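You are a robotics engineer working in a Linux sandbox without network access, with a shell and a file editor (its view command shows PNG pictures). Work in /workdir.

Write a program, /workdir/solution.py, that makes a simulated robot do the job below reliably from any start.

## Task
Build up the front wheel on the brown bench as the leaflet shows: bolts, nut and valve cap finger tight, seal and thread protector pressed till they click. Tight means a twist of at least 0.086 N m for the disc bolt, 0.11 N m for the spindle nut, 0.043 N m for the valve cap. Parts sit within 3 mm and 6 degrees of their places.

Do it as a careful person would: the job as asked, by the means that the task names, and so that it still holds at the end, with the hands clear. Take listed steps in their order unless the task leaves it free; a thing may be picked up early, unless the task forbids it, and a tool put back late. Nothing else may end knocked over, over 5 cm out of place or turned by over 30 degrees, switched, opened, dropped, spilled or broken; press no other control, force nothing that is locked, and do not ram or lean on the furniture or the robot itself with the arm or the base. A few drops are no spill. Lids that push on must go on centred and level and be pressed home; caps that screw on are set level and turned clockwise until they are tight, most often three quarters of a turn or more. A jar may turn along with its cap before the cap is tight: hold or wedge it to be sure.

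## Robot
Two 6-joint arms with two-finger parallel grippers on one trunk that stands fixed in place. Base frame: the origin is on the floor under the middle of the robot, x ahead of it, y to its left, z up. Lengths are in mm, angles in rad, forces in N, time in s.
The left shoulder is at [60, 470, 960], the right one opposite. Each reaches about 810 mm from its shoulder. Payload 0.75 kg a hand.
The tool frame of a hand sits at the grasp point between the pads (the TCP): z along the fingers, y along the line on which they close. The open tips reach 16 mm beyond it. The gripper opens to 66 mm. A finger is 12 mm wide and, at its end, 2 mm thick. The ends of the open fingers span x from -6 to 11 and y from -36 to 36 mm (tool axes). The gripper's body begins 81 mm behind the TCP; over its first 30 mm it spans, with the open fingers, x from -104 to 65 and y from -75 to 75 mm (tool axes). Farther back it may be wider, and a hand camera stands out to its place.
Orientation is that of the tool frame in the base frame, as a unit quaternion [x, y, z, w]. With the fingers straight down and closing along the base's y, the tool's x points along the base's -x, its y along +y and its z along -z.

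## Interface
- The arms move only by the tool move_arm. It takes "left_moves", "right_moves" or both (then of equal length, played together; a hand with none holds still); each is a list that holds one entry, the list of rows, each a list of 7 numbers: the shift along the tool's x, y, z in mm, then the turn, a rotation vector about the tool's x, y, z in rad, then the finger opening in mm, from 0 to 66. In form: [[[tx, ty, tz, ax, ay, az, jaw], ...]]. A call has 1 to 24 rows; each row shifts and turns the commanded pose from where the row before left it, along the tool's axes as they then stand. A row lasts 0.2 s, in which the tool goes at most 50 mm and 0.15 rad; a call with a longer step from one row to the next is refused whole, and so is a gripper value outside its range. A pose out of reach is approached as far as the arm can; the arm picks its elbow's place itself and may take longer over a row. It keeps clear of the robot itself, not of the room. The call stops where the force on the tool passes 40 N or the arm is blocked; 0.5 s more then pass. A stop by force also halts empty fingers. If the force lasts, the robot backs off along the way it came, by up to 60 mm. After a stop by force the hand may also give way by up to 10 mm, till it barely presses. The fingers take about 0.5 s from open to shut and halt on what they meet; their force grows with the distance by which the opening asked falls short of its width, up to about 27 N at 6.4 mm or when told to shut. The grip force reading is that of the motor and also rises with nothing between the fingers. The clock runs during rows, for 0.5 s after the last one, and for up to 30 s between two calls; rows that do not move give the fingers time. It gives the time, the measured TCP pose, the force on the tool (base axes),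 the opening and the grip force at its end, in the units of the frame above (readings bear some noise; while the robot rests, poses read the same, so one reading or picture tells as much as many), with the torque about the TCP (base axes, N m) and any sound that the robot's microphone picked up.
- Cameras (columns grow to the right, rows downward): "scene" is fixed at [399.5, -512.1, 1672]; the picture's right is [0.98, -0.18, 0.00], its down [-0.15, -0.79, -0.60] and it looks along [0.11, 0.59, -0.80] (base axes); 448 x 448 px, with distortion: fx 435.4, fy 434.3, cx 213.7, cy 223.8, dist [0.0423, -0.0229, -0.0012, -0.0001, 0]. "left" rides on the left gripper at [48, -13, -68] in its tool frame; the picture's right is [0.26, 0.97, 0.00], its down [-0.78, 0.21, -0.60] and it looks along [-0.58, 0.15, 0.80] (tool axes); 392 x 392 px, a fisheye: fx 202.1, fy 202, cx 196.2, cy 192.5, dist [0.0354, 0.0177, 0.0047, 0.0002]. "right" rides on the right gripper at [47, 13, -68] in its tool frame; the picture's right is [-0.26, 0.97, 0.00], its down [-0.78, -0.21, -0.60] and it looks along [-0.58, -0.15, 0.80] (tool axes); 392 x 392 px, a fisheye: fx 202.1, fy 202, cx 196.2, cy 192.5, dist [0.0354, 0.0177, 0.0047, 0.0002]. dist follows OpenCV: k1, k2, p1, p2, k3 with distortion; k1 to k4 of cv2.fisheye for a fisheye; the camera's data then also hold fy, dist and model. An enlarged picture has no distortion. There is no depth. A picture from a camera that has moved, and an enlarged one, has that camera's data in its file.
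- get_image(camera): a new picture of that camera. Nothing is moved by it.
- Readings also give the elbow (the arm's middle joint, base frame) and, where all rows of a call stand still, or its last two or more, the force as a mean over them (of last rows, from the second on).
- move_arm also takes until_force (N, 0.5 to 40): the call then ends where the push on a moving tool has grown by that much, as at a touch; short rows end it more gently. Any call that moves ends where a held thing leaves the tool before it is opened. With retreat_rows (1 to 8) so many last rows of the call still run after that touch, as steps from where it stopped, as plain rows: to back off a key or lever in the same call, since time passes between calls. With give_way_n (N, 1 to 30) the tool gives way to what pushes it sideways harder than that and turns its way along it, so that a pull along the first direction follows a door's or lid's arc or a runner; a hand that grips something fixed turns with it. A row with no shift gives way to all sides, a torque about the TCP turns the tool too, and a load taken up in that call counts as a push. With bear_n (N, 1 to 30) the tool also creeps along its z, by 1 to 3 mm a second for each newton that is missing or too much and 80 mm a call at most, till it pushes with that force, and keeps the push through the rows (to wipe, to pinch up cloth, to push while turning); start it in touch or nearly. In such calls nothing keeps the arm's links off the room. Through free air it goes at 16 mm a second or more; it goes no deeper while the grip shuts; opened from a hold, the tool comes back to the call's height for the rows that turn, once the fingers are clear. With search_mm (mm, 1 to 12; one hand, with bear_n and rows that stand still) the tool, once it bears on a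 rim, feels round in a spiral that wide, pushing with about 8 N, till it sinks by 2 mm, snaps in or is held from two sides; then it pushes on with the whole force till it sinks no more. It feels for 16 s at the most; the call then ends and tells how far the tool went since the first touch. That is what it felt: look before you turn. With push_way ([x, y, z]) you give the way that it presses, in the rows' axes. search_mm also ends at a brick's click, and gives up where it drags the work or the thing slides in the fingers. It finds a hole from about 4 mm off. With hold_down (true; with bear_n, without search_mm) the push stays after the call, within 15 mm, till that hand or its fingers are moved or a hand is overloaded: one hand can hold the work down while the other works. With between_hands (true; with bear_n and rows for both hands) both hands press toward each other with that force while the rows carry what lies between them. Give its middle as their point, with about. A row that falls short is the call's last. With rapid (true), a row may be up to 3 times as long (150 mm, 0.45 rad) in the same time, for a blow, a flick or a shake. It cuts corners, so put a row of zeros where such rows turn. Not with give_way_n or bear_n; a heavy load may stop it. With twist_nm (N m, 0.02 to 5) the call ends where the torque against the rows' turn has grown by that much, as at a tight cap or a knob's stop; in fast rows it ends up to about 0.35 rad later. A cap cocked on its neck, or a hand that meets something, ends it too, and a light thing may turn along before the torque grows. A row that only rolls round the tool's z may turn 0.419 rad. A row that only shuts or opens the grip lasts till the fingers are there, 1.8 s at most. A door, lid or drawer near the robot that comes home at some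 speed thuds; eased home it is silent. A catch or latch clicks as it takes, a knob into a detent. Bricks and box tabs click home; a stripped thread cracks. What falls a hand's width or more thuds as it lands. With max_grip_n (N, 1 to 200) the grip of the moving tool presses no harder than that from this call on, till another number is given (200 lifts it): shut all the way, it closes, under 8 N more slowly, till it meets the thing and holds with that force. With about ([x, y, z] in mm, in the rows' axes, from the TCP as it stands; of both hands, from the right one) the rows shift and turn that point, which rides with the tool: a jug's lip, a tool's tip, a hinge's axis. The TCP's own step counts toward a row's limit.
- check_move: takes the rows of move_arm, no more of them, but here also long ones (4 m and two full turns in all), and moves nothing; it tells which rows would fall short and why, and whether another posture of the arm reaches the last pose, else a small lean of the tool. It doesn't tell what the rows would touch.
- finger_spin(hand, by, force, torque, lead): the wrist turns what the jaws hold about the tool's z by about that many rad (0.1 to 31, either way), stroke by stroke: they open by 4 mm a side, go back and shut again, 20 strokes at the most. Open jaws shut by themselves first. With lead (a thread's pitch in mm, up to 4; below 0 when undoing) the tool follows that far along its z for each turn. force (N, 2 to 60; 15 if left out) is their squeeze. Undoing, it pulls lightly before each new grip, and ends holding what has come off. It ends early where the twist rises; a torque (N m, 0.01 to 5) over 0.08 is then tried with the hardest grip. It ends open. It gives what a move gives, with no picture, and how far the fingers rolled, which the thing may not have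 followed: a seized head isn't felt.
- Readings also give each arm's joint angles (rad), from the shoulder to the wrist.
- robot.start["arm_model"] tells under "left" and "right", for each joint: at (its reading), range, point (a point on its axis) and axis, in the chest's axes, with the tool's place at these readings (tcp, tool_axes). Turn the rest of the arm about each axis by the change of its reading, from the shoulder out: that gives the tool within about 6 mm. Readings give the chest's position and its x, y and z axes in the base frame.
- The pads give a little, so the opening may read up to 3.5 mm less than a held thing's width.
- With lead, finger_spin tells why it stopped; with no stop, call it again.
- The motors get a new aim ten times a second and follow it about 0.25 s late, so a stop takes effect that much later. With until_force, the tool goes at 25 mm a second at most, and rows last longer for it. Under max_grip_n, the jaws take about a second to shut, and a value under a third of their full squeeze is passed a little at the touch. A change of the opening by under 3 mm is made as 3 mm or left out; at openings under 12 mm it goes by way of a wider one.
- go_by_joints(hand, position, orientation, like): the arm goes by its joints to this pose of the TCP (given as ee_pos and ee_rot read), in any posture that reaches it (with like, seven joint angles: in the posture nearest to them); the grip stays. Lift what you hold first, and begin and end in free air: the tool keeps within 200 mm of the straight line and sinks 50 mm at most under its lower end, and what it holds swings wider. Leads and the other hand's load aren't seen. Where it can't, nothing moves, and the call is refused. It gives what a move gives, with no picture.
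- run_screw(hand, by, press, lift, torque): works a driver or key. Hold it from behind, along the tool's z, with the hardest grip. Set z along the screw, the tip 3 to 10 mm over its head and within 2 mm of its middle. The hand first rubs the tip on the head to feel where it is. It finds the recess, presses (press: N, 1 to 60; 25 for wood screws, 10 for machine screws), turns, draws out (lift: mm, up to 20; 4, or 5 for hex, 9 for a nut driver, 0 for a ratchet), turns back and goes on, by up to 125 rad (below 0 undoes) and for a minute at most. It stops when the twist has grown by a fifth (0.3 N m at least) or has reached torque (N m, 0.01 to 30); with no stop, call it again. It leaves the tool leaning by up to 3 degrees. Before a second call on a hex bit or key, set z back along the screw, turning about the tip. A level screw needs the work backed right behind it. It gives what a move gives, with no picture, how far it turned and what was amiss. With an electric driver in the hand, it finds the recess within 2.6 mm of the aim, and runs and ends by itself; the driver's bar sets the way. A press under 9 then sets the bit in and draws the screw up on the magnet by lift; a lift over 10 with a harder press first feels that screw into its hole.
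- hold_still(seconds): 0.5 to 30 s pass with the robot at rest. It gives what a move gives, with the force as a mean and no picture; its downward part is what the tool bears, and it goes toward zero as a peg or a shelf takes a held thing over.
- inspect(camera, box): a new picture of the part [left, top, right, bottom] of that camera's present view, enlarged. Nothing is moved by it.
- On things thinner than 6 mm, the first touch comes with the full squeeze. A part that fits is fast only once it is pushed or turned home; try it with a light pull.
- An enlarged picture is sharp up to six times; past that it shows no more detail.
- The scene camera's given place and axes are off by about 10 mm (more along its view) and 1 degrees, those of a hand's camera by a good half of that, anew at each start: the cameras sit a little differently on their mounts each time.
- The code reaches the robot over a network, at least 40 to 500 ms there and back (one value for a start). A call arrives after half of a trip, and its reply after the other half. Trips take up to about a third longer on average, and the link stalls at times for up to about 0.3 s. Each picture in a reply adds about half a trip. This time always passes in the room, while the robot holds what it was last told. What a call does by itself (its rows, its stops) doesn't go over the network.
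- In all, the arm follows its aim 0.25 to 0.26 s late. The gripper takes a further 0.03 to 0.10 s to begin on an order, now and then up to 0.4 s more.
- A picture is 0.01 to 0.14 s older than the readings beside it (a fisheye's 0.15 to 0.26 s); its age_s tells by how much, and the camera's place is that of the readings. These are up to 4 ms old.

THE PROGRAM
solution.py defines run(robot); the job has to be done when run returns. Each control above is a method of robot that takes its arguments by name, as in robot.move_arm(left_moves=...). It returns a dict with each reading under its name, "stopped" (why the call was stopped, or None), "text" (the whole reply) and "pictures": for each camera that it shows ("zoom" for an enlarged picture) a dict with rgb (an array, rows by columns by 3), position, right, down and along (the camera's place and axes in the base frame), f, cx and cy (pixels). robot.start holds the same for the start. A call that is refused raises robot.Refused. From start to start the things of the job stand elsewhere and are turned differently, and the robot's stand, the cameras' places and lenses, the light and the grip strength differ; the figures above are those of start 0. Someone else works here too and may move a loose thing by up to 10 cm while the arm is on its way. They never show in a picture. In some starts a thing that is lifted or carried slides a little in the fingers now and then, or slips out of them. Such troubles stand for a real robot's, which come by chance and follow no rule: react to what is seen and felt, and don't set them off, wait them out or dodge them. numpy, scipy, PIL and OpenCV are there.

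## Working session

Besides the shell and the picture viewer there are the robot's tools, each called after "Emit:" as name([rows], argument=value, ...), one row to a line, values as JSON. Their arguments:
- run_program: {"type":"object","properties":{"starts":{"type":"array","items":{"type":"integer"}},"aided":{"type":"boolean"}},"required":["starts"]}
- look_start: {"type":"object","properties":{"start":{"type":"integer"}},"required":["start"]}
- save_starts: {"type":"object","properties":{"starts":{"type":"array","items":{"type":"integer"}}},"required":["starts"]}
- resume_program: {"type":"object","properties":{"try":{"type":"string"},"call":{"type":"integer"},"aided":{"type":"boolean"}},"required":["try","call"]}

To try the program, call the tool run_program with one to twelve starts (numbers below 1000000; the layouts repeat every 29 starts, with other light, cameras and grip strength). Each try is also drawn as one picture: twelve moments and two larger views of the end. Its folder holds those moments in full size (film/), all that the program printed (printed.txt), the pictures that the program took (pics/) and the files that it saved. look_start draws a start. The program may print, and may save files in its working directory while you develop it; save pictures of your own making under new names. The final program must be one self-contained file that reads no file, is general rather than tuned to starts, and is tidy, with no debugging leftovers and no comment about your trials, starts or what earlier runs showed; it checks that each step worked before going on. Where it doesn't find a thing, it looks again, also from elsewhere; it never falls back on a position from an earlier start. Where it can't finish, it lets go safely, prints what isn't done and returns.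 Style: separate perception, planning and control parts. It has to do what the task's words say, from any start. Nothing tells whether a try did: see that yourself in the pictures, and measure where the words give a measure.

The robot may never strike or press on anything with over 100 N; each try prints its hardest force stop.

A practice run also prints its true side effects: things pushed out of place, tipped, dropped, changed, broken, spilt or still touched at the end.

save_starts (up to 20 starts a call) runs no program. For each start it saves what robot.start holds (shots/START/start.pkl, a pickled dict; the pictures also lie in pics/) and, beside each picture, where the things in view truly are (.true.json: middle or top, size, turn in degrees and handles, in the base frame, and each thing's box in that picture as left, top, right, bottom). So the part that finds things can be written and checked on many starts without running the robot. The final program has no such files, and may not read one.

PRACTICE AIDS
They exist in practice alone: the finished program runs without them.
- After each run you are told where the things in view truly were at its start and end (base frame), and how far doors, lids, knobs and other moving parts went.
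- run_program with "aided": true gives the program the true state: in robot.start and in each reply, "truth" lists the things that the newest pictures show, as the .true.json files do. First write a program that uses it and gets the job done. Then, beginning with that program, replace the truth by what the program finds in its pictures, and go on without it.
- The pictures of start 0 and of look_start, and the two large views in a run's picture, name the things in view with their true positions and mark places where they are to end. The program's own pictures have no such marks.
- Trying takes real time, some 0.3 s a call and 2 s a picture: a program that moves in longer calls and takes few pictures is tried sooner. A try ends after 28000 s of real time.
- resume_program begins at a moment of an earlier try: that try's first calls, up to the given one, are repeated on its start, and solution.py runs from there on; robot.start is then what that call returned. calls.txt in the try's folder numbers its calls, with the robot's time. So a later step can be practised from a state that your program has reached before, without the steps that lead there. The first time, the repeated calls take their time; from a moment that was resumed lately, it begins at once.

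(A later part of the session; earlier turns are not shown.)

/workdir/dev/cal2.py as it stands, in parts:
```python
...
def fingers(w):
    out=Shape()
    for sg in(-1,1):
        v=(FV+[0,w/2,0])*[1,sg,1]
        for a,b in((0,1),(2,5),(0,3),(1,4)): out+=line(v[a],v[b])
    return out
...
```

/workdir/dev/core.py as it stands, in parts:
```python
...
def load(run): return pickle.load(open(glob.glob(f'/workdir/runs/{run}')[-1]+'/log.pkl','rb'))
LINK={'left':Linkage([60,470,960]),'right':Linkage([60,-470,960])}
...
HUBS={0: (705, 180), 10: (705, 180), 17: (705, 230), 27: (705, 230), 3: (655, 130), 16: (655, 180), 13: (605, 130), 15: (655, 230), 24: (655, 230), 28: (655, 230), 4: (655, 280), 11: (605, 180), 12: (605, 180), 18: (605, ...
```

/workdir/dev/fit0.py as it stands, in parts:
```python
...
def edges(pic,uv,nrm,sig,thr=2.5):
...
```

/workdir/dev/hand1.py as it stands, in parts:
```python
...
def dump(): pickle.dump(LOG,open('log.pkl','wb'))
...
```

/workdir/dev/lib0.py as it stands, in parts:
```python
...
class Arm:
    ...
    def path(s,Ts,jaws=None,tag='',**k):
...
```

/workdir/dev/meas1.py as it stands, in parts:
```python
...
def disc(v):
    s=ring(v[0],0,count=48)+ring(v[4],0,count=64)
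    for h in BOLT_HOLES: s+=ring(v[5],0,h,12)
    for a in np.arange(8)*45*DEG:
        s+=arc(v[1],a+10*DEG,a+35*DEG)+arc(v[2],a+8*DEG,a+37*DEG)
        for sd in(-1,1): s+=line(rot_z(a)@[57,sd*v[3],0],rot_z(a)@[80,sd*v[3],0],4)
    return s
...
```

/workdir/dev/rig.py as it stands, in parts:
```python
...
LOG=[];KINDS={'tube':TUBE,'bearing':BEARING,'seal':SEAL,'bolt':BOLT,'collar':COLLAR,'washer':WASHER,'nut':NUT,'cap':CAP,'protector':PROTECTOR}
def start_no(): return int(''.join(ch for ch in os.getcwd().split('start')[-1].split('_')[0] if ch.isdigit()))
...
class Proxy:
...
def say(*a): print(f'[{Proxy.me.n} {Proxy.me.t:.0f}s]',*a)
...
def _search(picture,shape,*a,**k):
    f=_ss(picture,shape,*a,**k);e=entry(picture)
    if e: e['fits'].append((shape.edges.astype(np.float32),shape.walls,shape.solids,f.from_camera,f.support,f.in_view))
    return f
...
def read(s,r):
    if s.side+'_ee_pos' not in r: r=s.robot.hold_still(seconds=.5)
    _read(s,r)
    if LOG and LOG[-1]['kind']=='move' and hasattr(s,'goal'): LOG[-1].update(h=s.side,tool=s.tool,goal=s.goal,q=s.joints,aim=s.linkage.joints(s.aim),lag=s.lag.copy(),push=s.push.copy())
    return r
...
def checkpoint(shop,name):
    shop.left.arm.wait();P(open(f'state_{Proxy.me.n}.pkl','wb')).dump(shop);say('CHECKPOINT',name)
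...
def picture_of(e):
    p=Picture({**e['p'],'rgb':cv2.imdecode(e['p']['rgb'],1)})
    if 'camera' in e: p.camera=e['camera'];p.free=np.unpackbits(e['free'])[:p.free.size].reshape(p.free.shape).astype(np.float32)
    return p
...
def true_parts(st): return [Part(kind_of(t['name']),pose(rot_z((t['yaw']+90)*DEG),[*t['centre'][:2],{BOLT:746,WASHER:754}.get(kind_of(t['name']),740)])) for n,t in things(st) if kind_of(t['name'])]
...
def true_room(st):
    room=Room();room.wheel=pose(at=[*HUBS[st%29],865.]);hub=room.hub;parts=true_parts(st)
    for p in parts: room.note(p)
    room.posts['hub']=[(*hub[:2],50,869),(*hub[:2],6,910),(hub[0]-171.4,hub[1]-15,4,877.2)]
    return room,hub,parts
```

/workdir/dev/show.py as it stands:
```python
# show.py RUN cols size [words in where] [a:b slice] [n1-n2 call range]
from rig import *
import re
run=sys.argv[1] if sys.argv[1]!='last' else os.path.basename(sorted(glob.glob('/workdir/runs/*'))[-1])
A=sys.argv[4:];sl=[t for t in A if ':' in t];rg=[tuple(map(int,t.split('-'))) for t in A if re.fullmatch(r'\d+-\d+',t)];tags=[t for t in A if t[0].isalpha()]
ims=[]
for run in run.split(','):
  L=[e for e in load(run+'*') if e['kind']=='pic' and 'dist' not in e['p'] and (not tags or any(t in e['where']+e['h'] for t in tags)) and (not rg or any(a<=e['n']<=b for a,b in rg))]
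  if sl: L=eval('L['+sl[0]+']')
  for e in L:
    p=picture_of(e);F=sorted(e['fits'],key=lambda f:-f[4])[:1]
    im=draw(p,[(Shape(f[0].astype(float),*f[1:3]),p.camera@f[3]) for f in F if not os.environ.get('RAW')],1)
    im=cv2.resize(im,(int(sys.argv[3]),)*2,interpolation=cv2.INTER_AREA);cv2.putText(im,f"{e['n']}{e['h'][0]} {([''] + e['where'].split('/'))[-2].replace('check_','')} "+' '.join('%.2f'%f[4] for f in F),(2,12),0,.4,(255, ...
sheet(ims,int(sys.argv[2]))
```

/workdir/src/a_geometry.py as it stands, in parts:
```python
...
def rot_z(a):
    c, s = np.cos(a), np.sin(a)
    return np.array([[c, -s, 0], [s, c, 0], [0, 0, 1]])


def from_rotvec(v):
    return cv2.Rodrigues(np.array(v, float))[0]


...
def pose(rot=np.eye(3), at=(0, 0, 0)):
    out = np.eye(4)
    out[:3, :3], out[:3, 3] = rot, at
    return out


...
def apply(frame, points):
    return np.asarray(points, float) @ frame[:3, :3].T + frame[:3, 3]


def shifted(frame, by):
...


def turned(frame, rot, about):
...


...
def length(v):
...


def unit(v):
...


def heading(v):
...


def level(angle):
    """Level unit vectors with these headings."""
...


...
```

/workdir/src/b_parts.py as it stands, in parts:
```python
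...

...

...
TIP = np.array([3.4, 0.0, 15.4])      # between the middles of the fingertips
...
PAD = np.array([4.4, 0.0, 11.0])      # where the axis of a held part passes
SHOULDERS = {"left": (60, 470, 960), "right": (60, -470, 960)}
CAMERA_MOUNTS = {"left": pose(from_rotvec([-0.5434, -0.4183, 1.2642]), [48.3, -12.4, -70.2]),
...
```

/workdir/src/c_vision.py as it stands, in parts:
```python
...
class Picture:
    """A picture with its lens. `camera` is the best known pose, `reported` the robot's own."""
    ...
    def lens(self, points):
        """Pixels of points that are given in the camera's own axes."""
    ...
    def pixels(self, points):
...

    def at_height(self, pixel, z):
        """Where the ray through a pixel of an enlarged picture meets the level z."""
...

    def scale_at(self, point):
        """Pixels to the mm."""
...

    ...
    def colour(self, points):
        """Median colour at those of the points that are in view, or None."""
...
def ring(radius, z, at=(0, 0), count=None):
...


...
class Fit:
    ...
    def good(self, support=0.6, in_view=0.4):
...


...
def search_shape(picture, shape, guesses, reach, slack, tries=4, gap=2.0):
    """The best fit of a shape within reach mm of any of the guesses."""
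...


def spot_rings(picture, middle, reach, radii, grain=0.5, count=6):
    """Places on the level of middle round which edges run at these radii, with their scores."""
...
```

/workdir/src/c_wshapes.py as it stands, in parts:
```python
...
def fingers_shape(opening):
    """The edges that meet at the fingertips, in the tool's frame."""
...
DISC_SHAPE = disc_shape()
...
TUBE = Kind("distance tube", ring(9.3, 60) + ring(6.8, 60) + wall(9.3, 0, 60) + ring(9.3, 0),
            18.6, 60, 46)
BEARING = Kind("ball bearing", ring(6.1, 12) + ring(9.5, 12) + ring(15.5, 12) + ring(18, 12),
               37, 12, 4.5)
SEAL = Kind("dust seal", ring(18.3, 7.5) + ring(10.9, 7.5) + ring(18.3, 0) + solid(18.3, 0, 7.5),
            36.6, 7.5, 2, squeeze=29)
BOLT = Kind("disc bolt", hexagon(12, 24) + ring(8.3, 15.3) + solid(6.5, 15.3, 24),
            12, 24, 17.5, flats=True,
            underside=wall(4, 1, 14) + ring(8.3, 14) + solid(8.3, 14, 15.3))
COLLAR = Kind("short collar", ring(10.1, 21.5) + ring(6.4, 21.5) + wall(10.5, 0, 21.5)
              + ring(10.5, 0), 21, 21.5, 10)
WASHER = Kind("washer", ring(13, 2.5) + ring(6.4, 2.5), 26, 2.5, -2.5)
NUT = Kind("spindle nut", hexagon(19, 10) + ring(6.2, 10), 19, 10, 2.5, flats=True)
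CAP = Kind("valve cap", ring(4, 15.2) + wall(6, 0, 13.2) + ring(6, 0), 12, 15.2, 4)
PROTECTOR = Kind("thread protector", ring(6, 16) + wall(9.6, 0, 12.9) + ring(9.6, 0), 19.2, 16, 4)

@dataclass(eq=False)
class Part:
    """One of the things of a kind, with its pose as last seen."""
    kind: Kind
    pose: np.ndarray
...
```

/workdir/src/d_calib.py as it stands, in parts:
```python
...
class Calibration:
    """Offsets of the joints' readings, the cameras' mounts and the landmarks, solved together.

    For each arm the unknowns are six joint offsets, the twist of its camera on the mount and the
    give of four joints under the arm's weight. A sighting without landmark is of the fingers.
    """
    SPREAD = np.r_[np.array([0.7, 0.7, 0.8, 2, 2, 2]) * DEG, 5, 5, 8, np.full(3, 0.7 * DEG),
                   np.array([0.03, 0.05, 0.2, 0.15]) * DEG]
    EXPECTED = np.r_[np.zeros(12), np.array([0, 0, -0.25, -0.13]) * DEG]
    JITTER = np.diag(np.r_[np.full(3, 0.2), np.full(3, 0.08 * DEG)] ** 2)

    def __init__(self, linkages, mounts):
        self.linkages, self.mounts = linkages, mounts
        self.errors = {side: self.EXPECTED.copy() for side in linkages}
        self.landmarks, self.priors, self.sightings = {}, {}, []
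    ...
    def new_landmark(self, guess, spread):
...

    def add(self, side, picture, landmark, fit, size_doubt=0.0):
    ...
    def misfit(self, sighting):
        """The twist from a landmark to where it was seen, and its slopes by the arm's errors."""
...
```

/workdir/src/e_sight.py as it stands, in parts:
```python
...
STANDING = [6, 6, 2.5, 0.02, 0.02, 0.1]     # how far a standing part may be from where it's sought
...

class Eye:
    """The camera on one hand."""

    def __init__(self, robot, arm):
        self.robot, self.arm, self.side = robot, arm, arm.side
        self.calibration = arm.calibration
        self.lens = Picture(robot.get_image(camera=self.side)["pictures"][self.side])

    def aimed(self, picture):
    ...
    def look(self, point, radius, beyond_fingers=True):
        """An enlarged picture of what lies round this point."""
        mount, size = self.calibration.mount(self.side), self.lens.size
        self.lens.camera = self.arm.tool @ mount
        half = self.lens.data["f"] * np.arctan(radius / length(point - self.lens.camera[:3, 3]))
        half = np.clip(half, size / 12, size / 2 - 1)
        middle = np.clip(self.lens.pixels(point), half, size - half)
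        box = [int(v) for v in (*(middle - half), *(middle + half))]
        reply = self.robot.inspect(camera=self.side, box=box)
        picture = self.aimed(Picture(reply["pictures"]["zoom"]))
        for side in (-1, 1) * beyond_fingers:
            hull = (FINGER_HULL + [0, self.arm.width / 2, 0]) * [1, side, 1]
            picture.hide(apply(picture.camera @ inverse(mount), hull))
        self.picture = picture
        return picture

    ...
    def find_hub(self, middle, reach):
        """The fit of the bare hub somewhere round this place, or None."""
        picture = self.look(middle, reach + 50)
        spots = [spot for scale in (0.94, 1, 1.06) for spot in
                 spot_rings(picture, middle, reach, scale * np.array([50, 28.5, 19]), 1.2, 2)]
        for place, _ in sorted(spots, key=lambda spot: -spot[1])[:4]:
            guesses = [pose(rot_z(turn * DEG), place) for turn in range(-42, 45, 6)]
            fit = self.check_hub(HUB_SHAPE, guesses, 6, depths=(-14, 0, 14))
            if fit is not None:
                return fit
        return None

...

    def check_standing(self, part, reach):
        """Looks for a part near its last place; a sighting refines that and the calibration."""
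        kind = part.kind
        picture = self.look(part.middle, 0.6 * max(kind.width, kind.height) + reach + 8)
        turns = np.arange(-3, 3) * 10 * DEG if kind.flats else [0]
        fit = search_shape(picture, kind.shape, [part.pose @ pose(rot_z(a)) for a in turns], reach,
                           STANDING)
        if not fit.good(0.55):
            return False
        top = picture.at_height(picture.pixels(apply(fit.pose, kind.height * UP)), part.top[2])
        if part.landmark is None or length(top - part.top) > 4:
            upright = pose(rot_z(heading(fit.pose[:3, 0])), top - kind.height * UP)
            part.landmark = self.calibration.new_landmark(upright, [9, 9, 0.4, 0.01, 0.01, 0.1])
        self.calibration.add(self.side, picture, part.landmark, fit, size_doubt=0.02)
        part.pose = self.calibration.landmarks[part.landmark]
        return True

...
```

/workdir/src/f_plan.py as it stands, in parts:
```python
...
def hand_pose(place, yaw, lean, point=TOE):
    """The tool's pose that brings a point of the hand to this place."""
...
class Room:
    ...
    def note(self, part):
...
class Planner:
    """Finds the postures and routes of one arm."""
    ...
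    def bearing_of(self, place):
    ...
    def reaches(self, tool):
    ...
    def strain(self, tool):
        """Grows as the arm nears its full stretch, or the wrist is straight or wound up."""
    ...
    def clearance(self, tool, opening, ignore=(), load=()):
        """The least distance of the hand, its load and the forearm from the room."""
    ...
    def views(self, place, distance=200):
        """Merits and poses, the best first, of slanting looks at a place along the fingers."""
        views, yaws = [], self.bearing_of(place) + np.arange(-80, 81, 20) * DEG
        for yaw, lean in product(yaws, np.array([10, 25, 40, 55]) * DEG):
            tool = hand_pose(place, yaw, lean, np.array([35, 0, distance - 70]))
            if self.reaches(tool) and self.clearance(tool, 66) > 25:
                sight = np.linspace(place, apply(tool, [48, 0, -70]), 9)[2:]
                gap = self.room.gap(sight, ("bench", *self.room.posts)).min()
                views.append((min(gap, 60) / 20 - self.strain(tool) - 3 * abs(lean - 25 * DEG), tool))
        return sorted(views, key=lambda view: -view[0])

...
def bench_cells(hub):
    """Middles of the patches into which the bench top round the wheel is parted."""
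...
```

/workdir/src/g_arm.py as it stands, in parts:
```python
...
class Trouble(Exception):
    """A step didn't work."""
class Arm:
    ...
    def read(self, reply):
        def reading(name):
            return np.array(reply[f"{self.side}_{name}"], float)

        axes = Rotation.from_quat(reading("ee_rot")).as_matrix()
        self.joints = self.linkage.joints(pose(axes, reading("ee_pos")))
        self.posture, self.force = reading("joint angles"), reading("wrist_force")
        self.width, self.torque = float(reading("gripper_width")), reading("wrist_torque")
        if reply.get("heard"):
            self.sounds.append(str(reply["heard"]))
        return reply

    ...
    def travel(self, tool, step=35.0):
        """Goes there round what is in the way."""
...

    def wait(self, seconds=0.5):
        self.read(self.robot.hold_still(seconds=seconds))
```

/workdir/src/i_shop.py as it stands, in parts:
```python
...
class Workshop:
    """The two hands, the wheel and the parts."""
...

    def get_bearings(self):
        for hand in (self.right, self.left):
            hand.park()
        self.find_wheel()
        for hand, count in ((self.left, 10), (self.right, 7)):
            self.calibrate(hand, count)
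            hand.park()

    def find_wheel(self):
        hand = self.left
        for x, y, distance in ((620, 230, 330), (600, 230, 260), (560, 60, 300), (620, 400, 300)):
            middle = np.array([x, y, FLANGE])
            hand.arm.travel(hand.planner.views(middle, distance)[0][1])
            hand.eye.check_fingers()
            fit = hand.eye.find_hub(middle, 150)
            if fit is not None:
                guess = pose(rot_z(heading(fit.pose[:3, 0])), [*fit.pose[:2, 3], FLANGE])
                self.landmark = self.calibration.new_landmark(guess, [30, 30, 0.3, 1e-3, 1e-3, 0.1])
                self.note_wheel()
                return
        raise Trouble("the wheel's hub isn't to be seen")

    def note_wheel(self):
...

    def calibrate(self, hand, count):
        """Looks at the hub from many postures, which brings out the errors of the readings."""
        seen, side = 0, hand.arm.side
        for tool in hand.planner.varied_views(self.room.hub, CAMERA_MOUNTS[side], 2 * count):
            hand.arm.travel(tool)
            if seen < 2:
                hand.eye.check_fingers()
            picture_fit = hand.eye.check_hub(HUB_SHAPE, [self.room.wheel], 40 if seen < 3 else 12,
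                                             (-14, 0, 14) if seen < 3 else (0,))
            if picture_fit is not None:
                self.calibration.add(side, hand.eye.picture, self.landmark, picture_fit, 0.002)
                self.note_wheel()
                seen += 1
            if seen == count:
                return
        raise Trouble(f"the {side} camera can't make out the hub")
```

View /tmp/m.png

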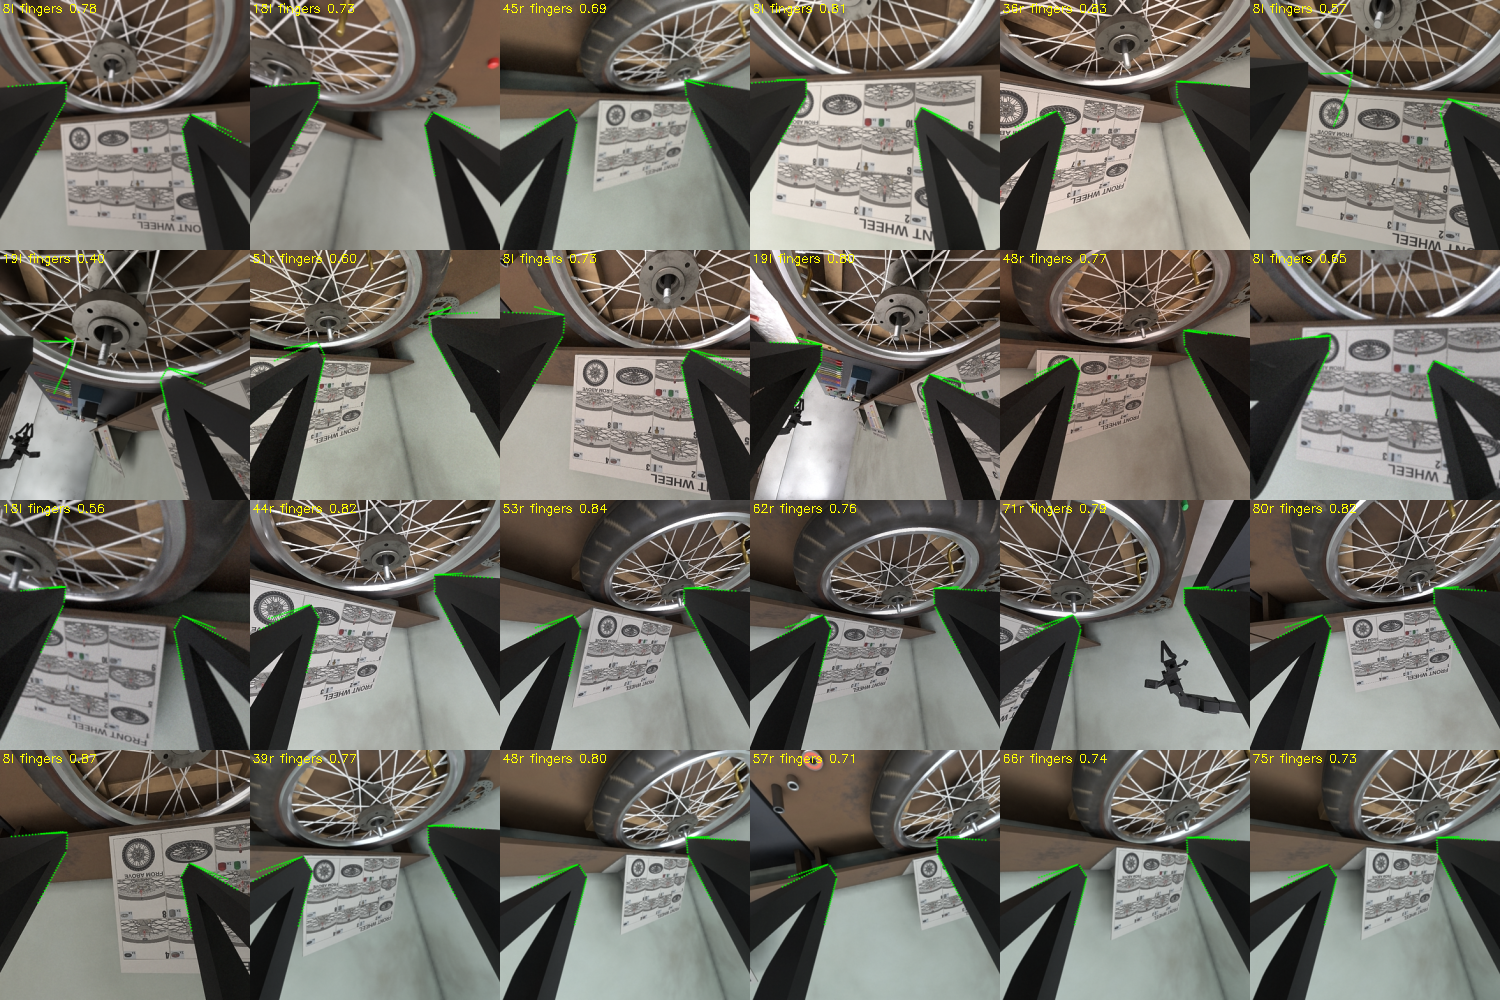

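```bash
cd /workdir; cat > dev/ed.py <<'E'
import re
def sub(f,a,b,n=1):
    f='/workdir/src/'+f if '/' not in f else f
    s=open(f).read(); assert a in s,(f,a); open(f,'w').write(s.replace(a,b,n))
def put(f,text,after=None,cls=None):
    """replaces (or inserts after `after`) the def/class that text starts with; text='name' deletes"""
    f='/workdir/src/'+f;s=open(f).read();text=text.strip('\n')
    m=re.match(r'( *)(?:def|class) (\w+)',text);name=m.group(2) if m else text
    o=s.index('class '+cls) if cls else 0
    def span(name):
        m=re.compile(r'^( *)(?:def|class) '+name+r'\b',re.M).search(s,o)
        if not m: return None
        e=re.compile(r'\n+(?= {0,%d}[^ \n)])|\n*\Z'%len(m.group(1))).search(s,m.end());return m.start(),e.start(),e.end()
    sp=span(name)
    if not m: s=s[:sp[0]].rstrip('\n')+s[sp[1]:]
    elif sp: s=s[:sp[0]]+text+s[sp[1]:]
    else: sp=span(after);s=s[:sp[1]]+('\n\n' if m.group(1) else '\n\n\n')+text+s[sp[1]:]
    open(f,'w').write(s)
E
cd dev; python3 - <<'E'
from ed import *
put('e_sight.py','''
    def look_at_fingers(self):
        return self.look(self.arm.tool[:3, 3], 80, beyond_fingers=False)
''',after='look')
put('e_sight.py','''
    def check_fingers(self, pictures):
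        """Learns how the camera sits on its mount from the open fingers, dark in all pictures."""
        picture = Picture({**pictures[0].data, "rgb": np.max([p.rgb for p in pictures], 0)})
        picture.camera = self.calibration.mount(self.side)
        guesses = [pose(at=depth * unit(TIP - picture.camera[:3, 3])) for depth in range(-34, 35, 2)]
        fit = search_shape(picture, fingers_shape(self.arm.OPEN), guesses, 18,
                           [8, 8, 8, 0.012, 0.012, 0.012], tries=8)
        if fit.good():
            self.calibration.add(self.side, picture, None, fit)
        return fit.good()
''')
sub('e_sight.py','''        mount, size = self.calibration.mount(self.side), self.lens.size
''','''        self.arm.come_to_rest()
        mount, size = self.calibration.mount(self.side), self.lens.size
''')
sub('e_sight.py','box = [int(v) for v in','box = [round(v) for v in')
put('g_arm.py','''
    def wait(self, seconds=0.5):
        self.read(self.robot.hold_still(seconds=seconds))
        self.still = True

    def come_to_rest(self):
        if not self.still:
            self.wait(0.6)
''')
sub('g_arm.py','''        if reply.get("heard"):''','''        self.still = False
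        if reply.get("heard"):''')
sub('d_calib.py','* DEG, 5, 5, 8,','* DEG, 6, 6, 12,')
put('f_plan.py','''
    def varied_views(self, place, count):
        """Poses, as unlike as can be, in which the camera sees the place ahead of the fingers."""
        bearing, tools = self.bearing_of(place), []
        nearest = min(length((place - self.linkage.shoulder)[:2]) - 20, 700)
        for back, side, height, yaw, lean in product((0, 60, 130), (-130, 0, 130), (955, 1020, 1090),
                                                     range(-75, 76, 25), range(0, 61, 15)):
            tip = self.linkage.shoulder * [1, 1, 0] + rot_z(bearing) @ [nearest - back, side, height]
            tool = hand_pose(tip, bearing + yaw * DEG, lean * DEG)
            sight = unit(place - apply(tool, LENS))
            x, y, z = sight @ tool[:3, :3]
            if (sight[2] < -0.5 and -0.25 * z < x < 0.15 * z and abs(y) < 0.6 * z
                    and self.reaches(tool) and self.strain(tool) < 2
                    and self.clearance(tool, 66) > 40):
                tools.append(tool)
        joints, chosen = np.array([self.linkage.joints(tool) for tool in tools]), []
        novelty = 1 / (1 + length(joints - joints.mean(0)))
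        for _ in range(min(count, len(tools))):
            chosen.append(novelty.argmax())
            novelty = length((joints[:, None] - joints[chosen]) * [4, 2, 2, 1, 2, 1]).min(1)
        return [tools[i] for i in chosen]
''')
sub('f_plan.py','apply(tool, [48, 0, -70])','apply(tool, LENS)')
sub('b_parts.py','SHOULDERS','LENS = np.array([48.0, 0.0, -70.0])   # about where the camera is\nSHOULDERS')
put('i_shop.py','''
    def get_bearings(self):
        for hand in (self.right, self.left):
            hand.find_fingers()
        self.find_wheel()
        for hand, count in ((self.left, 11), (self.right, 7)):
            self.calibrate(hand, count)
            hand.park()
''')
sub('i_shop.py','''            hand.eye.check_fingers()
            fit =''','''            fit =''')
put('i_shop.py','''
    def calibrate(self, hand, count):
        """Looks at the hub from many postures, which brings out the errors of the readings."""
        seen, side = 0, hand.arm.side
        for tool in hand.planner.varied_views(self.room.hub, 2 * count):
            hand.arm.travel(tool)
            fit = hand.eye.check_hub(HUB_SHAPE, [self.room.wheel], 40 if seen < 4 else 14)
            if fit is not None:
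                self.calibration.add(side, hand.eye.picture, self.landmark, fit, 0.002)
                self.note_wheel()
                seen += 1
            if seen == count:
                break
        if seen < 4:
            raise Trouble(f"the {side} camera can't make out the hub")
''')
put('e_sight.py','''
    def check_hub(self, shape, guesses, reach):
        """The fit of the hub within reach of the guesses, or None."""
        picture = self.look(guesses[0][:3, 3] + 10 * UP, 58 + reach)
        sight = unit(guesses[0][:3, 3] - picture.camera[:3, 3])
        guesses = [shifted(turned(guess, from_rotvec(roll * reach / 700 * sight), guess[:3, 3]),
                           depth * reach / 3 * sight)
                   for guess, depth, roll in product(guesses, (0, -1, 1), (0, -1, 1))]
        fit = search_shape(picture, shape, guesses, reach, [10, 10, 10, 0.05, 0.05, 0.05], tries=8)
        return fit if fit.good(0.7, 0.5) else None
''')
sub('e_sight.py','''            guesses = [pose(rot_z(turn * DEG), place) for turn in range(-42, 45, 6)]
            fit = self.check_hub(HUB_SHAPE, guesses, 6, depths=(-14, 0, 14))''','''            guesses = [pose(rot_z(turn * DEG), place + depth * unit(place - picture.camera[:3, 3]))
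                       for turn, depth in product(range(-42, 45, 6), (-24, -12, 0, 12, 24))]
            fit = self.check_hub(HUB_SHAPE, guesses, 5)''')
put('h_handling.py','''
    def park(self, lean=10 * DEG):
        """Stands out of the other arm's way."""
        place = self.planner.linkage.shoulder + [260 + 200 * np.sin(lean), 0, 40]
        self.arm.travel(hand_pose(place, 0, lean))

    def find_fingers(self):
        pictures = []
        for lean in np.array([10, 30, 50, 20, 40, 0]) * DEG:
            self.park(lean)
            pictures.append(self.eye.look_at_fingers())
            if len(pictures) > 2 and self.eye.check_fingers(pictures):
                return
        raise Trouble(f"the {self.arm.side} camera can't make out the fingers")
''')
sub('/workdir/dev/rig.py',"    if e: e['fits']","    if e is None: e=dict(kind='pic',n=Proxy.me.n,t=Proxy.me.t,where='check_fingers/x',h='x',p={**picture.data,'rgb':cv2.imencode('.png',picture.rgb)[1]},fits=[]) if hasattr(Proxy,'me') else {};LOG.append(e)\n    if e: e['fits']")
E
python3 -c "
from rig import *
for st in (0,3,9,21):
    room,hub,parts=true_room(st);t0=time.time()
    for h in LINK:
        P=Planner(LINK[h],room);V=P.varied_views(hub,20);print(st,h,len(V),[int(length(v[:3,3]-hub)) for v in V[:10]],np.ptp([LINK[h].joints(v) for v in V[:8]],axis=0))
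for l in (0,10,30,50): print(LINK['left'].joints(hand_pose(LINK['left'].shoulder+[260+200*np.sin(l*DEG),0,40],0,l*DEG)))
"
```

```text
0 left 20 [286, 267, 267, 316, 316, 136, 136, 232, 231, 231] [0.97 0.51 1.2  2.23 1.32 3.21]
0 right 18 [371, 396, 396, 395, 395, 373, 354, 354, 426, 426] [0.82 0.35 0.58 1.72 0.56 2.12]
3 left 20 [191, 267, 267, 235, 235, 232, 228, 228, 230, 230] [1.01 0.68 1.19 2.2  1.42 2.89]
3 right 20 [321, 394, 394, 394, 394, 372, 270, 270, 264, 264] [1.08 0.74 1.11 2.06 1.14 2.73]
9 left 20 [256, 289, 289, 267, 267, 243, 267, 267, 137, 190] [1.3  0.9  1.78 2.58 1.54 3.4 ]
9 right 10 [412, 366, 366, 432, 432, 367, 389, 389, 411, 411] [0.52 0.23 0.26 1.27 0.44 1.47]
21 left 20 [109, 267, 267, 221, 316, 217, 232, 314, 287, 314] [1.26 1.17 1.89 2.56 1.42 3.55]
21 right 18 [358, 383, 383, 383, 383, 360, 381, 381, 412, 412] [0.82 0.26 0.57 1.72 0.6  2.12]
[ 0.   -0.29  2.02  0.    1.41  0.  ]
[ 0.   -0.3   2.03  0.    1.23  0.  ]
[ 0.   -0.3   2.12  0.    0.8   0.  ]
[ 0.   -0.27  2.25  0.    0.29  0.  ]
```

```bash
cd /workdir/dev; python3 show.py 039_start5 6 250 -18:
```

```text
(no output)
```

View /tmp/m.png

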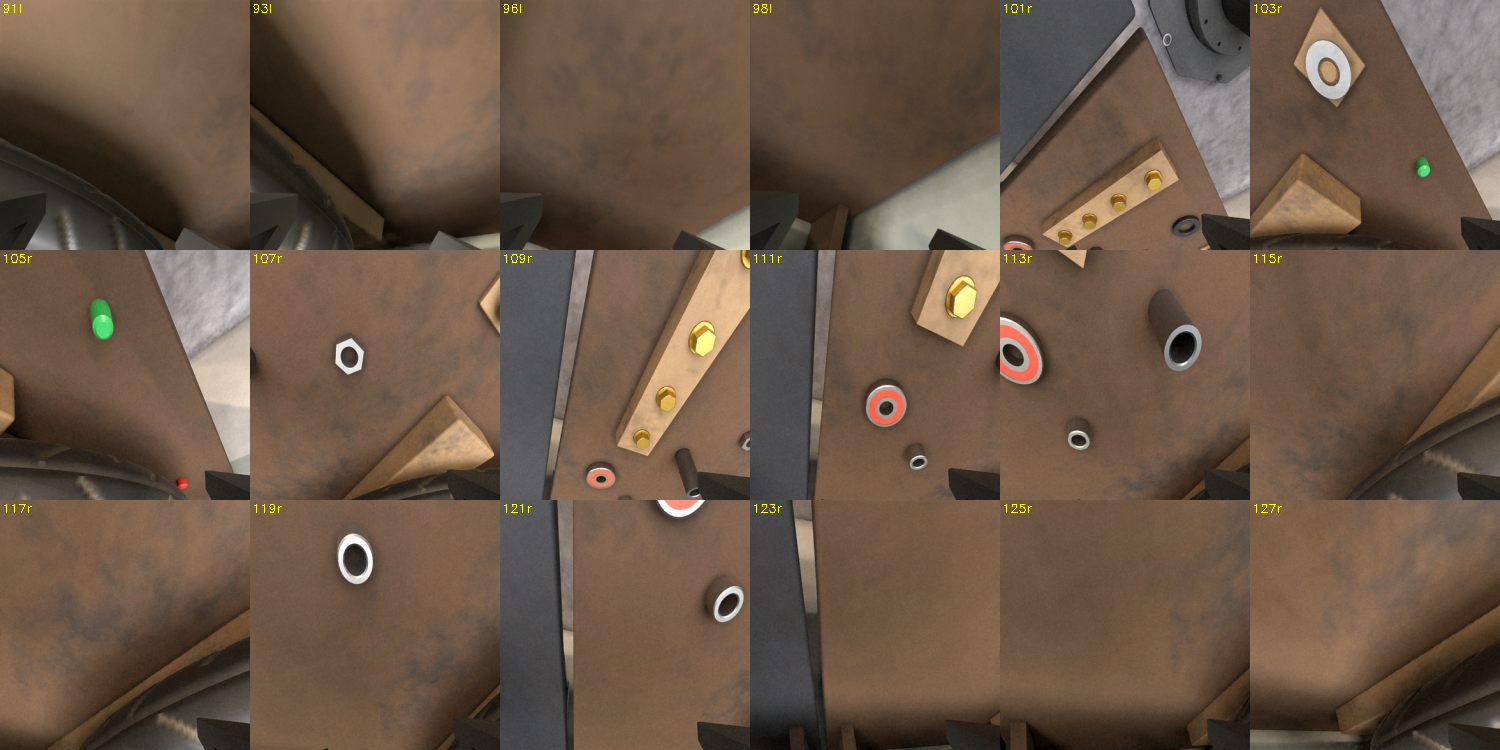

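```bash
cd /workdir/dev; cat > det1.py <<'E'
from rig import *
SP={TUBE:((6.8,9.3),8,0),BEARING:((9.5,15.5,18),12.5,0),SEAL:((10.9,18.3),16,0),BOLT:((6.3,),3,6),COLLAR:((6.4,10.1),8.2,0),WASHER:((6.4,13),10,14),NUT:((6.2,10),7.8,0),CAP:((6,),2,0),PROTECTOR:((9.6,),4,0)}
out=[]
for st in map(int,sys.argv[2:]):
    TP=true_parts(st)
    for e in load(f'{sys.argv[1]}_start{st}'):
        if e['kind']=='pic' and e['where']=='look':
            p=picture_of(e)
            for k,(radii,rc,rest) in SP.items():
                top=BENCH+rest+k.height
                for place,score in spot_rings(p,np.r_[e['at'][:2],top],72,radii,.6,5 if k is BOLT else 2):
                    if score<.12: continue
                    f=search_shape(p,k.shape,[pose(rot_z(a*DEG),place-k.height*UP) for a in (range(-30,30,10) if k.flats else [0])],4,[3,3,3,.02,.02,.1],tries=2,gap=1.5)
                    if f.support<.35: continue
                    c=p.colour(apply(f.pose,ring(rc,k.height).edges[:,:3]));b=p.colour(apply(f.pose,ring(45,-rest).edges[:,:3]))
                    if c is None or b is None: continue
                    near=min(TP,key=lambda t:length(p.pixels(t.top)-p.pixels(place)));d=length(p.pixels(near.top)-p.pixels(place))/p.scale_at(place)
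                    out.append((k.name,near.kind.name if d<15 else 'none',st,e['n'],score,f.support,f.in_view,c,b,f.pose[:3,3]-near.place))
pickle.dump(out,open(f'/tmp/det_{sys.argv[2]}.pkl','wb'))
E
time (python3 det1.py 039 0 1 3 & python3 det1.py 039 4 5; wait); cat > det2.py <<'E'
from core import *
O=sum((pickle.load(open(f,'rb')) for f in glob.glob('/tmp/det_*.pkl')),[])
for a,b in sorted({o[:2] for o in O}):
    S=[o for o in O if o[:2]==(a,b) and o[6]>.7 and (a==b or o[5]>.5)]
    if not S: continue
    f=lambda v:'%.2f..%.2f..%.2f'%(min(v),np.median(v),max(v))
    R=np.array([np.log((o[7]+8)/(o[8]+8)) for o in S])
    print(('* ' if a==b else '  ')+a[-6:],b[-6:],len(S),'sc',f([o[4] for o in S]),'sup',f([o[5] for o in S]),'r-g',f(R[:,0]-R[:,1]),'g-b',f(R[:,1]-R[:,2]),'g',f(R[:,1]))
E
python3 det2.py
```

```text
* earing earing 9 sc 0.80..0.87..0.92 sup 0.84..0.95..1.00 r-g 0.45..0.48..0.62 g-b -0.02..0.03..0.06 g 0.16..0.22..0.38
  earing t seal 1 sc 0.48..0.48..0.48 sup 0.53..0.53..0.53 r-g -0.21..-0.21..-0.21 g-b -0.21..-0.21..-0.21 g -0.29..-0.29..-0.29
* c bolt c bolt 47 sc 0.26..0.61..0.73 sup 0.37..0.87..1.00 r-g -0.24..-0.05..0.17 g-b 0.09..0.54..0.94 g -0.09..0.46..1.03
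  c bolt e tube 1 sc 0.54..0.54..0.54 sup 0.60..0.60..0.60 r-g -0.21..-0.21..-0.21 g-b -0.21..-0.21..-0.21 g -0.77..-0.77..-0.77
  c bolt t seal 1 sc 0.60..0.60..0.60 sup 0.57..0.57..0.57 r-g -0.02..-0.02..-0.02 g-b -0.01..-0.01..-0.01 g -0.09..-0.09..-0.09
  c bolt none 1 sc 0.39..0.39..0.39 sup 0.51..0.51..0.51 r-g 0.25..0.25..0.25 g-b 0.23..0.23..0.23 g -1.22..-1.22..-1.22
  c bolt collar 2 sc 0.90..0.93..0.97 sup 0.60..0.61..0.62 r-g -0.16..-0.13..-0.10 g-b -0.11..-0.08..-0.04 g -0.86..-0.59..-0.31
  c bolt tector 2 sc 0.28..0.39..0.50 sup 0.52..0.54..0.56 r-g 0.88..0.88..0.88 g-b -0.15..-0.14..-0.14 g -0.14..-0.14..-0.14
  c bolt washer 2 sc 0.79..0.80..0.82 sup 0.52..0.55..0.58 r-g -0.06..-0.05..-0.04 g-b 0.06..0.07..0.08 g 0.58..0.58..0.59
* e tube e tube 7 sc 0.58..0.72..0.81 sup 0.78..0.88..0.97 r-g -0.26..-0.24..-0.21 g-b -0.23..-0.21..-0.17 g 0.07..0.16..0.50
  e tube tector 1 sc 0.65..0.65..0.65 sup 0.54..0.54..0.54 r-g 0.04..0.04..0.04 g-b -0.02..-0.02..-0.02 g -0.10..-0.10..-0.10
  t seal earing 2 sc 0.67..0.71..0.74 sup 0.52..0.52..0.52 r-g 0.01..0.14..0.28 g-b -0.17..-0.13..-0.09 g 0.25..0.51..0.77
* t seal t seal 11 sc 0.52..0.69..0.84 sup 0.64..0.74..0.79 r-g -0.23..-0.21..-0.20 g-b -0.25..-0.23..-0.22 g -0.27..-0.11..-0.01
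* collar collar 8 sc 0.88..0.93..0.94 sup 0.55..0.64..0.86 r-g -0.27..-0.24..-0.06 g-b -0.22..-0.19..-0.17 g 0.54..0.67..0.99
  collar tector 2 sc 0.59..0.63..0.67 sup 0.51..0.65..0.79 r-g 0.91..0.96..1.01 g-b -0.10..-0.10..-0.10 g -0.33..-0.27..-0.21
  le nut earing 9 sc 0.84..0.88..0.91 sup 0.71..0.82..0.85 r-g -0.26..-0.23..-0.16 g-b -0.19..-0.16..-0.15 g 0.33..0.55..1.10
  le nut c bolt 1 sc 0.36..0.36..0.36 sup 0.52..0.52..0.52 r-g -0.01..-0.01..-0.01 g-b 0.42..0.42..0.42 g 0.62..0.62..0.62
  le nut e tube 2 sc 0.44..0.49..0.54 sup 0.59..0.59..0.60 r-g -0.24..-0.16..-0.09 g-b -0.26..-0.25..-0.24 g -1.21..-1.14..-1.08
  le nut t seal 2 sc 0.49..0.49..0.50 sup 0.51..0.52..0.52 r-g -0.04..-0.04..-0.03 g-b -0.03..-0.02..-0.01 g -0.45..-0.39..-0.34
  le nut collar 4 sc 0.80..0.86..0.90 sup 0.51..0.54..0.61 r-g -0.27..-0.24..-0.22 g-b -0.24..-0.19..-0.17 g 0.62..0.69..0.75
* le nut le nut 7 sc 0.78..0.83..0.88 sup 0.85..1.00..1.00 r-g -0.24..-0.24..-0.20 g-b -0.22..-0.19..-0.16 g 0.30..0.75..0.88
  le nut tector 6 sc 0.50..0.66..0.78 sup 0.57..0.61..0.72 r-g 0.97..1.04..1.06 g-b -0.15..-0.12..-0.11 g -0.36..-0.29..-0.21
  tector earing 6 sc 0.81..0.85..0.88 sup 0.53..0.56..0.60 r-g -0.01..0.01..0.06 g-b -0.07..-0.03..0.03 g -0.90..-0.78..-0.65
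  tector c bolt 6 sc 0.55..0.65..0.70 sup 0.51..0.63..0.76 r-g -0.08..-0.06..-0.02 g-b 0.46..0.52..0.56 g 0.52..0.63..0.71
  tector e tube 1 sc 0.62..0.62..0.62 sup 0.62..0.62..0.62 r-g -0.13..-0.13..-0.13 g-b -0.17..-0.17..-0.17 g -1.17..-1.17..-1.17
  tector t seal 1 sc 0.80..0.80..0.80 sup 0.55..0.55..0.55 r-g -0.02..-0.02..-0.02 g-b 0.00..0.00..0.00 g -0.14..-0.14..-0.14
  tector none 1 sc 0.66..0.66..0.66 sup 0.60..0.60..0.60 r-g -0.03..-0.03..-0.03 g-b 0.50..0.50..0.50 g 0.81..0.81..0.81
  tector collar 2 sc 0.83..0.83..0.84 sup 0.51..0.56..0.61 r-g -0.14..-0.13..-0.12 g-b -0.17..-0.15..-0.13 g -0.93..-0.87..-0.81
  tector le nut 6 sc 0.69..0.74..0.82 sup 0.51..0.63..0.69 r-g -0.07..-0.06..0.01 g-b -0.09..-0.06..-0.03 g -0.72..-0.51..-0.46
* tector tector 7 sc 0.85..0.86..0.91 sup 0.79..0.90..1.00 r-g 0.58..0.84..1.01 g-b -0.20..-0.17..-0.14 g -0.22..-0.02..0.25
  tector washer 1 sc 0.57..0.57..0.57 sup 0.62..0.62..0.62 r-g -0.04..-0.04..-0.04 g-b 0.04..0.04..0.04 g 0.56..0.56..0.56
  ve cap c bolt 4 sc 0.52..0.59..0.69 sup 0.51..0.53..0.55 r-g -0.25..-0.07..-0.04 g-b 0.20..0.52..0.53 g 0.35..0.51..0.98
  ve cap none 1 sc 0.32..0.32..0.32 sup 0.53..0.53..0.53 r-g 0.09..0.09..0.09 g-b 0.06..0.06..0.06 g 0.18..0.18..0.18
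* ve cap ve cap 10 sc 0.39..0.86..0.89 sup 0.41..0.82..0.86 r-g -1.26..-1.19..-0.97 g-b 0.26..0.36..0.40 g 0.87..0.90..0.98
  ve cap washer 1 sc 0.87..0.87..0.87 sup 0.58..0.58..0.58 r-g -0.04..-0.04..-0.04 g-b 0.12..0.12..0.12 g 0.65..0.65..0.65
  washer c bolt 5 sc 0.46..0.47..0.51 sup 0.51..0.51..0.54 r-g -0.07..-0.05..-0.04 g-b 0.04..0.08..0.10 g 0.37..0.46..0.48
  washer e tube 7 sc 0.40..0.48..0.50 sup 0.56..0.61..0.70 r-g -0.27..-0.23..-0.08 g-b -0.23..-0.21..-0.19 g -0.96..0.10..0.69
* washer washer 6 sc 0.83..0.87..0.95 sup 0.99..1.00..1.00 r-g -0.25..-0.23..-0.21 g-b -0.20..-0.19..-0.17 g 0.45..0.96..1.08
real	0m41.202s
user	1m5.895s
sys	0m3.946s
```

```bash
cd /workdir/dev; python3 - <<'E'
from ed import *
s=open('/workdir/src/c_wshapes.py').read()
s=s.replace('''

@dataclass(eq=False)
class Part:''','''

@dataclass(frozen=True)
class Signs:
    """What gives a kind of part away on the bench."""
    rings: tuple            # radii of the edges round its top
    patch: float            # radius at which its top has the tint
    tint: tuple             # logs of its red to green and green to blue, less those of the bench
    count: int = 1
    rest: float = 0.0       # how high over the bench its holder keeps it


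NEUTRAL = (-0.23, -0.2)
KIT = {TUBE: Signs((6.8, 9.3), 8, NEUTRAL), BEARING: Signs((9.5, 15.5, 18), 12.5, (0.48, 0.02)),
       SEAL: Signs((10.9, 18.3), 16, NEUTRAL), BOLT: Signs((6.3,), 3, (-0.05, 0.55), 4, 6),
       COLLAR: Signs((6.4, 10.1), 8.2, NEUTRAL), WASHER: Signs((6.4, 13), 10, NEUTRAL, rest=14),
       NUT: Signs((6.2, 10), 7.8, NEUTRAL), CAP: Signs((6,), 2, (-1.15, 0.35)),
       PROTECTOR: Signs((9.6,), 4, (0.85, -0.17))}
DISC_REST = BENCH + 19.75       # the disc's upper face as it lies on its rest


@dataclass(eq=False)
class Part:''')
open('/workdir/src/c_wshapes.py','w').write(s)
put('e_sight.py','''
    def find_parts(self, picture, cell, kinds):
        """What may be parts of these kinds in a picture of a patch of the bench, with merits."""
        found = []
        for kind in kinds:
            signs = KIT[kind]
            tops = cell + (signs.rest + kind.height) * UP
            for top, score in spot_rings(picture, tops, 72, signs.rings, 0.6, signs.count + 2):
                if score > 0.25 and has_tint(picture, top, signs):
                    part = Part(kind, pose(at=top - kind.height * UP))
                    fit = self.fit_standing(part, 4)
                    if fit.good(0.5, 0.7):
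                        part.pose = pose(rot_z(heading(fit.pose[:3, 0])), part.place)
                        found.append((score + fit.support + kind.width / 100, part))
        return found

    def find_disc(self, picture, cell):
        """The pose of the disc if it lies on its rest in this patch of the bench, or None."""
        middle = np.array([cell[0], cell[1], DISC_REST])
        for place, score in spot_rings(picture, middle, 72, (28.65, 54.9), 1.2, 1):
            if score > 0.25:
                return self.check_disc([pose(rot_z(a * DEG), place) for a in range(-45, 45, 3)], 6)
        return None

    def fit_standing(self, part, reach):
        kind = part.kind
        picture = self.look(part.middle, 0.6 * max(kind.width, kind.height) + reach + 8)
        turns = np.arange(-3, 3) * 10 * DEG if kind.flats else [0]
        return search_shape(picture, kind.shape, [part.pose @ pose(rot_z(a)) for a in turns], reach,
                            STANDING)
''',after='check_hub')
put('e_sight.py','''
    def check_standing(self, part, reach):
        """Looks for a part near its last place; a sighting refines that and the calibration."""
        kind, fit, picture = part.kind, self.fit_standing(part, reach), self.picture
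        top = picture.at_height(picture.pixels(apply(fit.pose, kind.height * UP)), part.top[2])
        if not (fit.good(0.5) and has_tint(picture, top, KIT[kind])):
            return False
        if part.landmark is None or length(top - part.top) > 4:
            upright = pose(rot_z(heading(fit.pose[:3, 0])), top - kind.height * UP)
            part.landmark = self.calibration.new_landmark(upright, [9, 9, 0.4, 0.01, 0.01, 0.1])
        self.calibration.add(self.side, picture, part.landmark, fit, size_doubt=0.02)
        part.pose = self.calibration.landmarks[part.landmark]
        return True
''')
put('e_sight.py','''
    def check_disc(self, guesses, reach):
        """The pose of the disc's upper face near one of the guesses, or None."""
        picture = self.look(guesses[0][:3, 3], 100)
        fit = search_shape(picture, DISC_SHAPE, guesses, reach, [5, 5, 5, 0.1, 0.1, 0.1], tries=8)
        return fit.pose if fit.good(0.6, 0.25) else None
''')
sub('e_sight.py','''class Eye:''','''def has_tint(picture, top, signs):
    """Whether the top of a part that would be at this place has the right colour."""
    own, bench = (picture.colour(top + radius * level(np.arange(24) * 15 * DEG))
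                  for radius in (signs.patch, 27))
    if own is None or bench is None:
        return False
    tint = -np.diff(np.log((own + 8) / (bench + 8)))
    return length(tint - signs.tint) < 0.06 + 0.5 * length(signs.tint)


class Eye:''')
sub('f_plan.py','np.array([35, 0, distance - 70])','np.array([48 - 0.2 * distance, 0, distance - 70])')
put('i_shop.py','''
    def scan(self, cells, choice):
        """Gives a picture of each patch of the bench, by the hand that has the better view."""
        def options(hand, cell):
            return hand.planner.views(cell) or [(-np.inf, None)]

        for hand, other in (self.hands, self.hands[::-1]):
            for cell in cells:
                views = options(hand, cell)
                if views[0][0] > options(other, cell)[0][0]:
                    other.park()
                    hand.arm.travel(views[choice % len(views)][1])
                    yield hand.eye, hand.eye.look(cell + 10 * UP, 90), cell

    def survey(self):
        """Finds all the parts, looking from other sides as long as one is missing."""
        found = []
        for choice in (0, 2, 5):
            for eye, picture, cell in self.scan(bench_cells(self.room.hub), choice):
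                found += eye.find_parts(picture, cell, KIT)
                if self.disc is None:
                    self.disc = eye.find_disc(picture, cell)
            self.parts = likeliest_parts(found, [] if self.disc is None else [self.disc])
            if self.disc is not None and len(self.parts) == sum(s.count for s in KIT.values()):
                break
        for part in self.parts:
            self.room.note(part)
''',after='calibrate')
sub('e_sight.py','''class Eye:''','''def likeliest_parts(found, discs):
    """Of all that might be parts, the best ones: no more than the kit has, and one to a place."""
    parts = []
    for _, part in sorted(found, key=lambda item: -item[0]):
        if (sum(other.kind is part.kind for other in parts) < KIT[part.kind].count
                and all(length((part.place - other.place)[:2]) > 26 for other in parts)
                and all(length(part.place[:2] - disc[:2, 3]) > 110 for disc in discs)):
            parts.append(part)
    return parts


class Eye:''')
put('h_handling.py','''
    def park(self, lean=10 * DEG):
        """Stands out of the other arm's way."""
        tool = hand_pose(self.planner.linkage.shoulder + [260 + 200 * np.sin(lean), 0, 40], 0, lean)
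        if not np.allclose(tool, self.arm.goal):
            self.arm.travel(tool)
''')
E
cat > ../solution.py <<'E'
import sys; sys.path.insert(0,'/workdir/dev')
from rig import *
@guarded
def run(robot):
    shop=Workshop(robot);shop.get_bearings();c=shop.calibration;st=start_no()
    say(shop.room.hub-[*HUBS[st%29],865],round(heading(shop.room.wheel[:3,0])/DEG,2),*[np.std([c.misfit(s)[0]/[1,1,1,DEG,DEG,DEG] for s in c.sightings if s.landmark is not None and s.side==h],0) for h in LINK],len(c.sightings))
    shop.survey();TP=true_parts(st)
    say(len(shop.parts),*[p.kind.name.split()[-1][:3]+'%.0f'%min(length(p.place-t.place) for t in TP if t.kind is p.kind) for p in shop.parts],shop.disc[:3,3],round(heading(shop.disc[:3,0])/DEG-90))
    checkpoint(shop,'survey')
E
```

```text
(no output)
```

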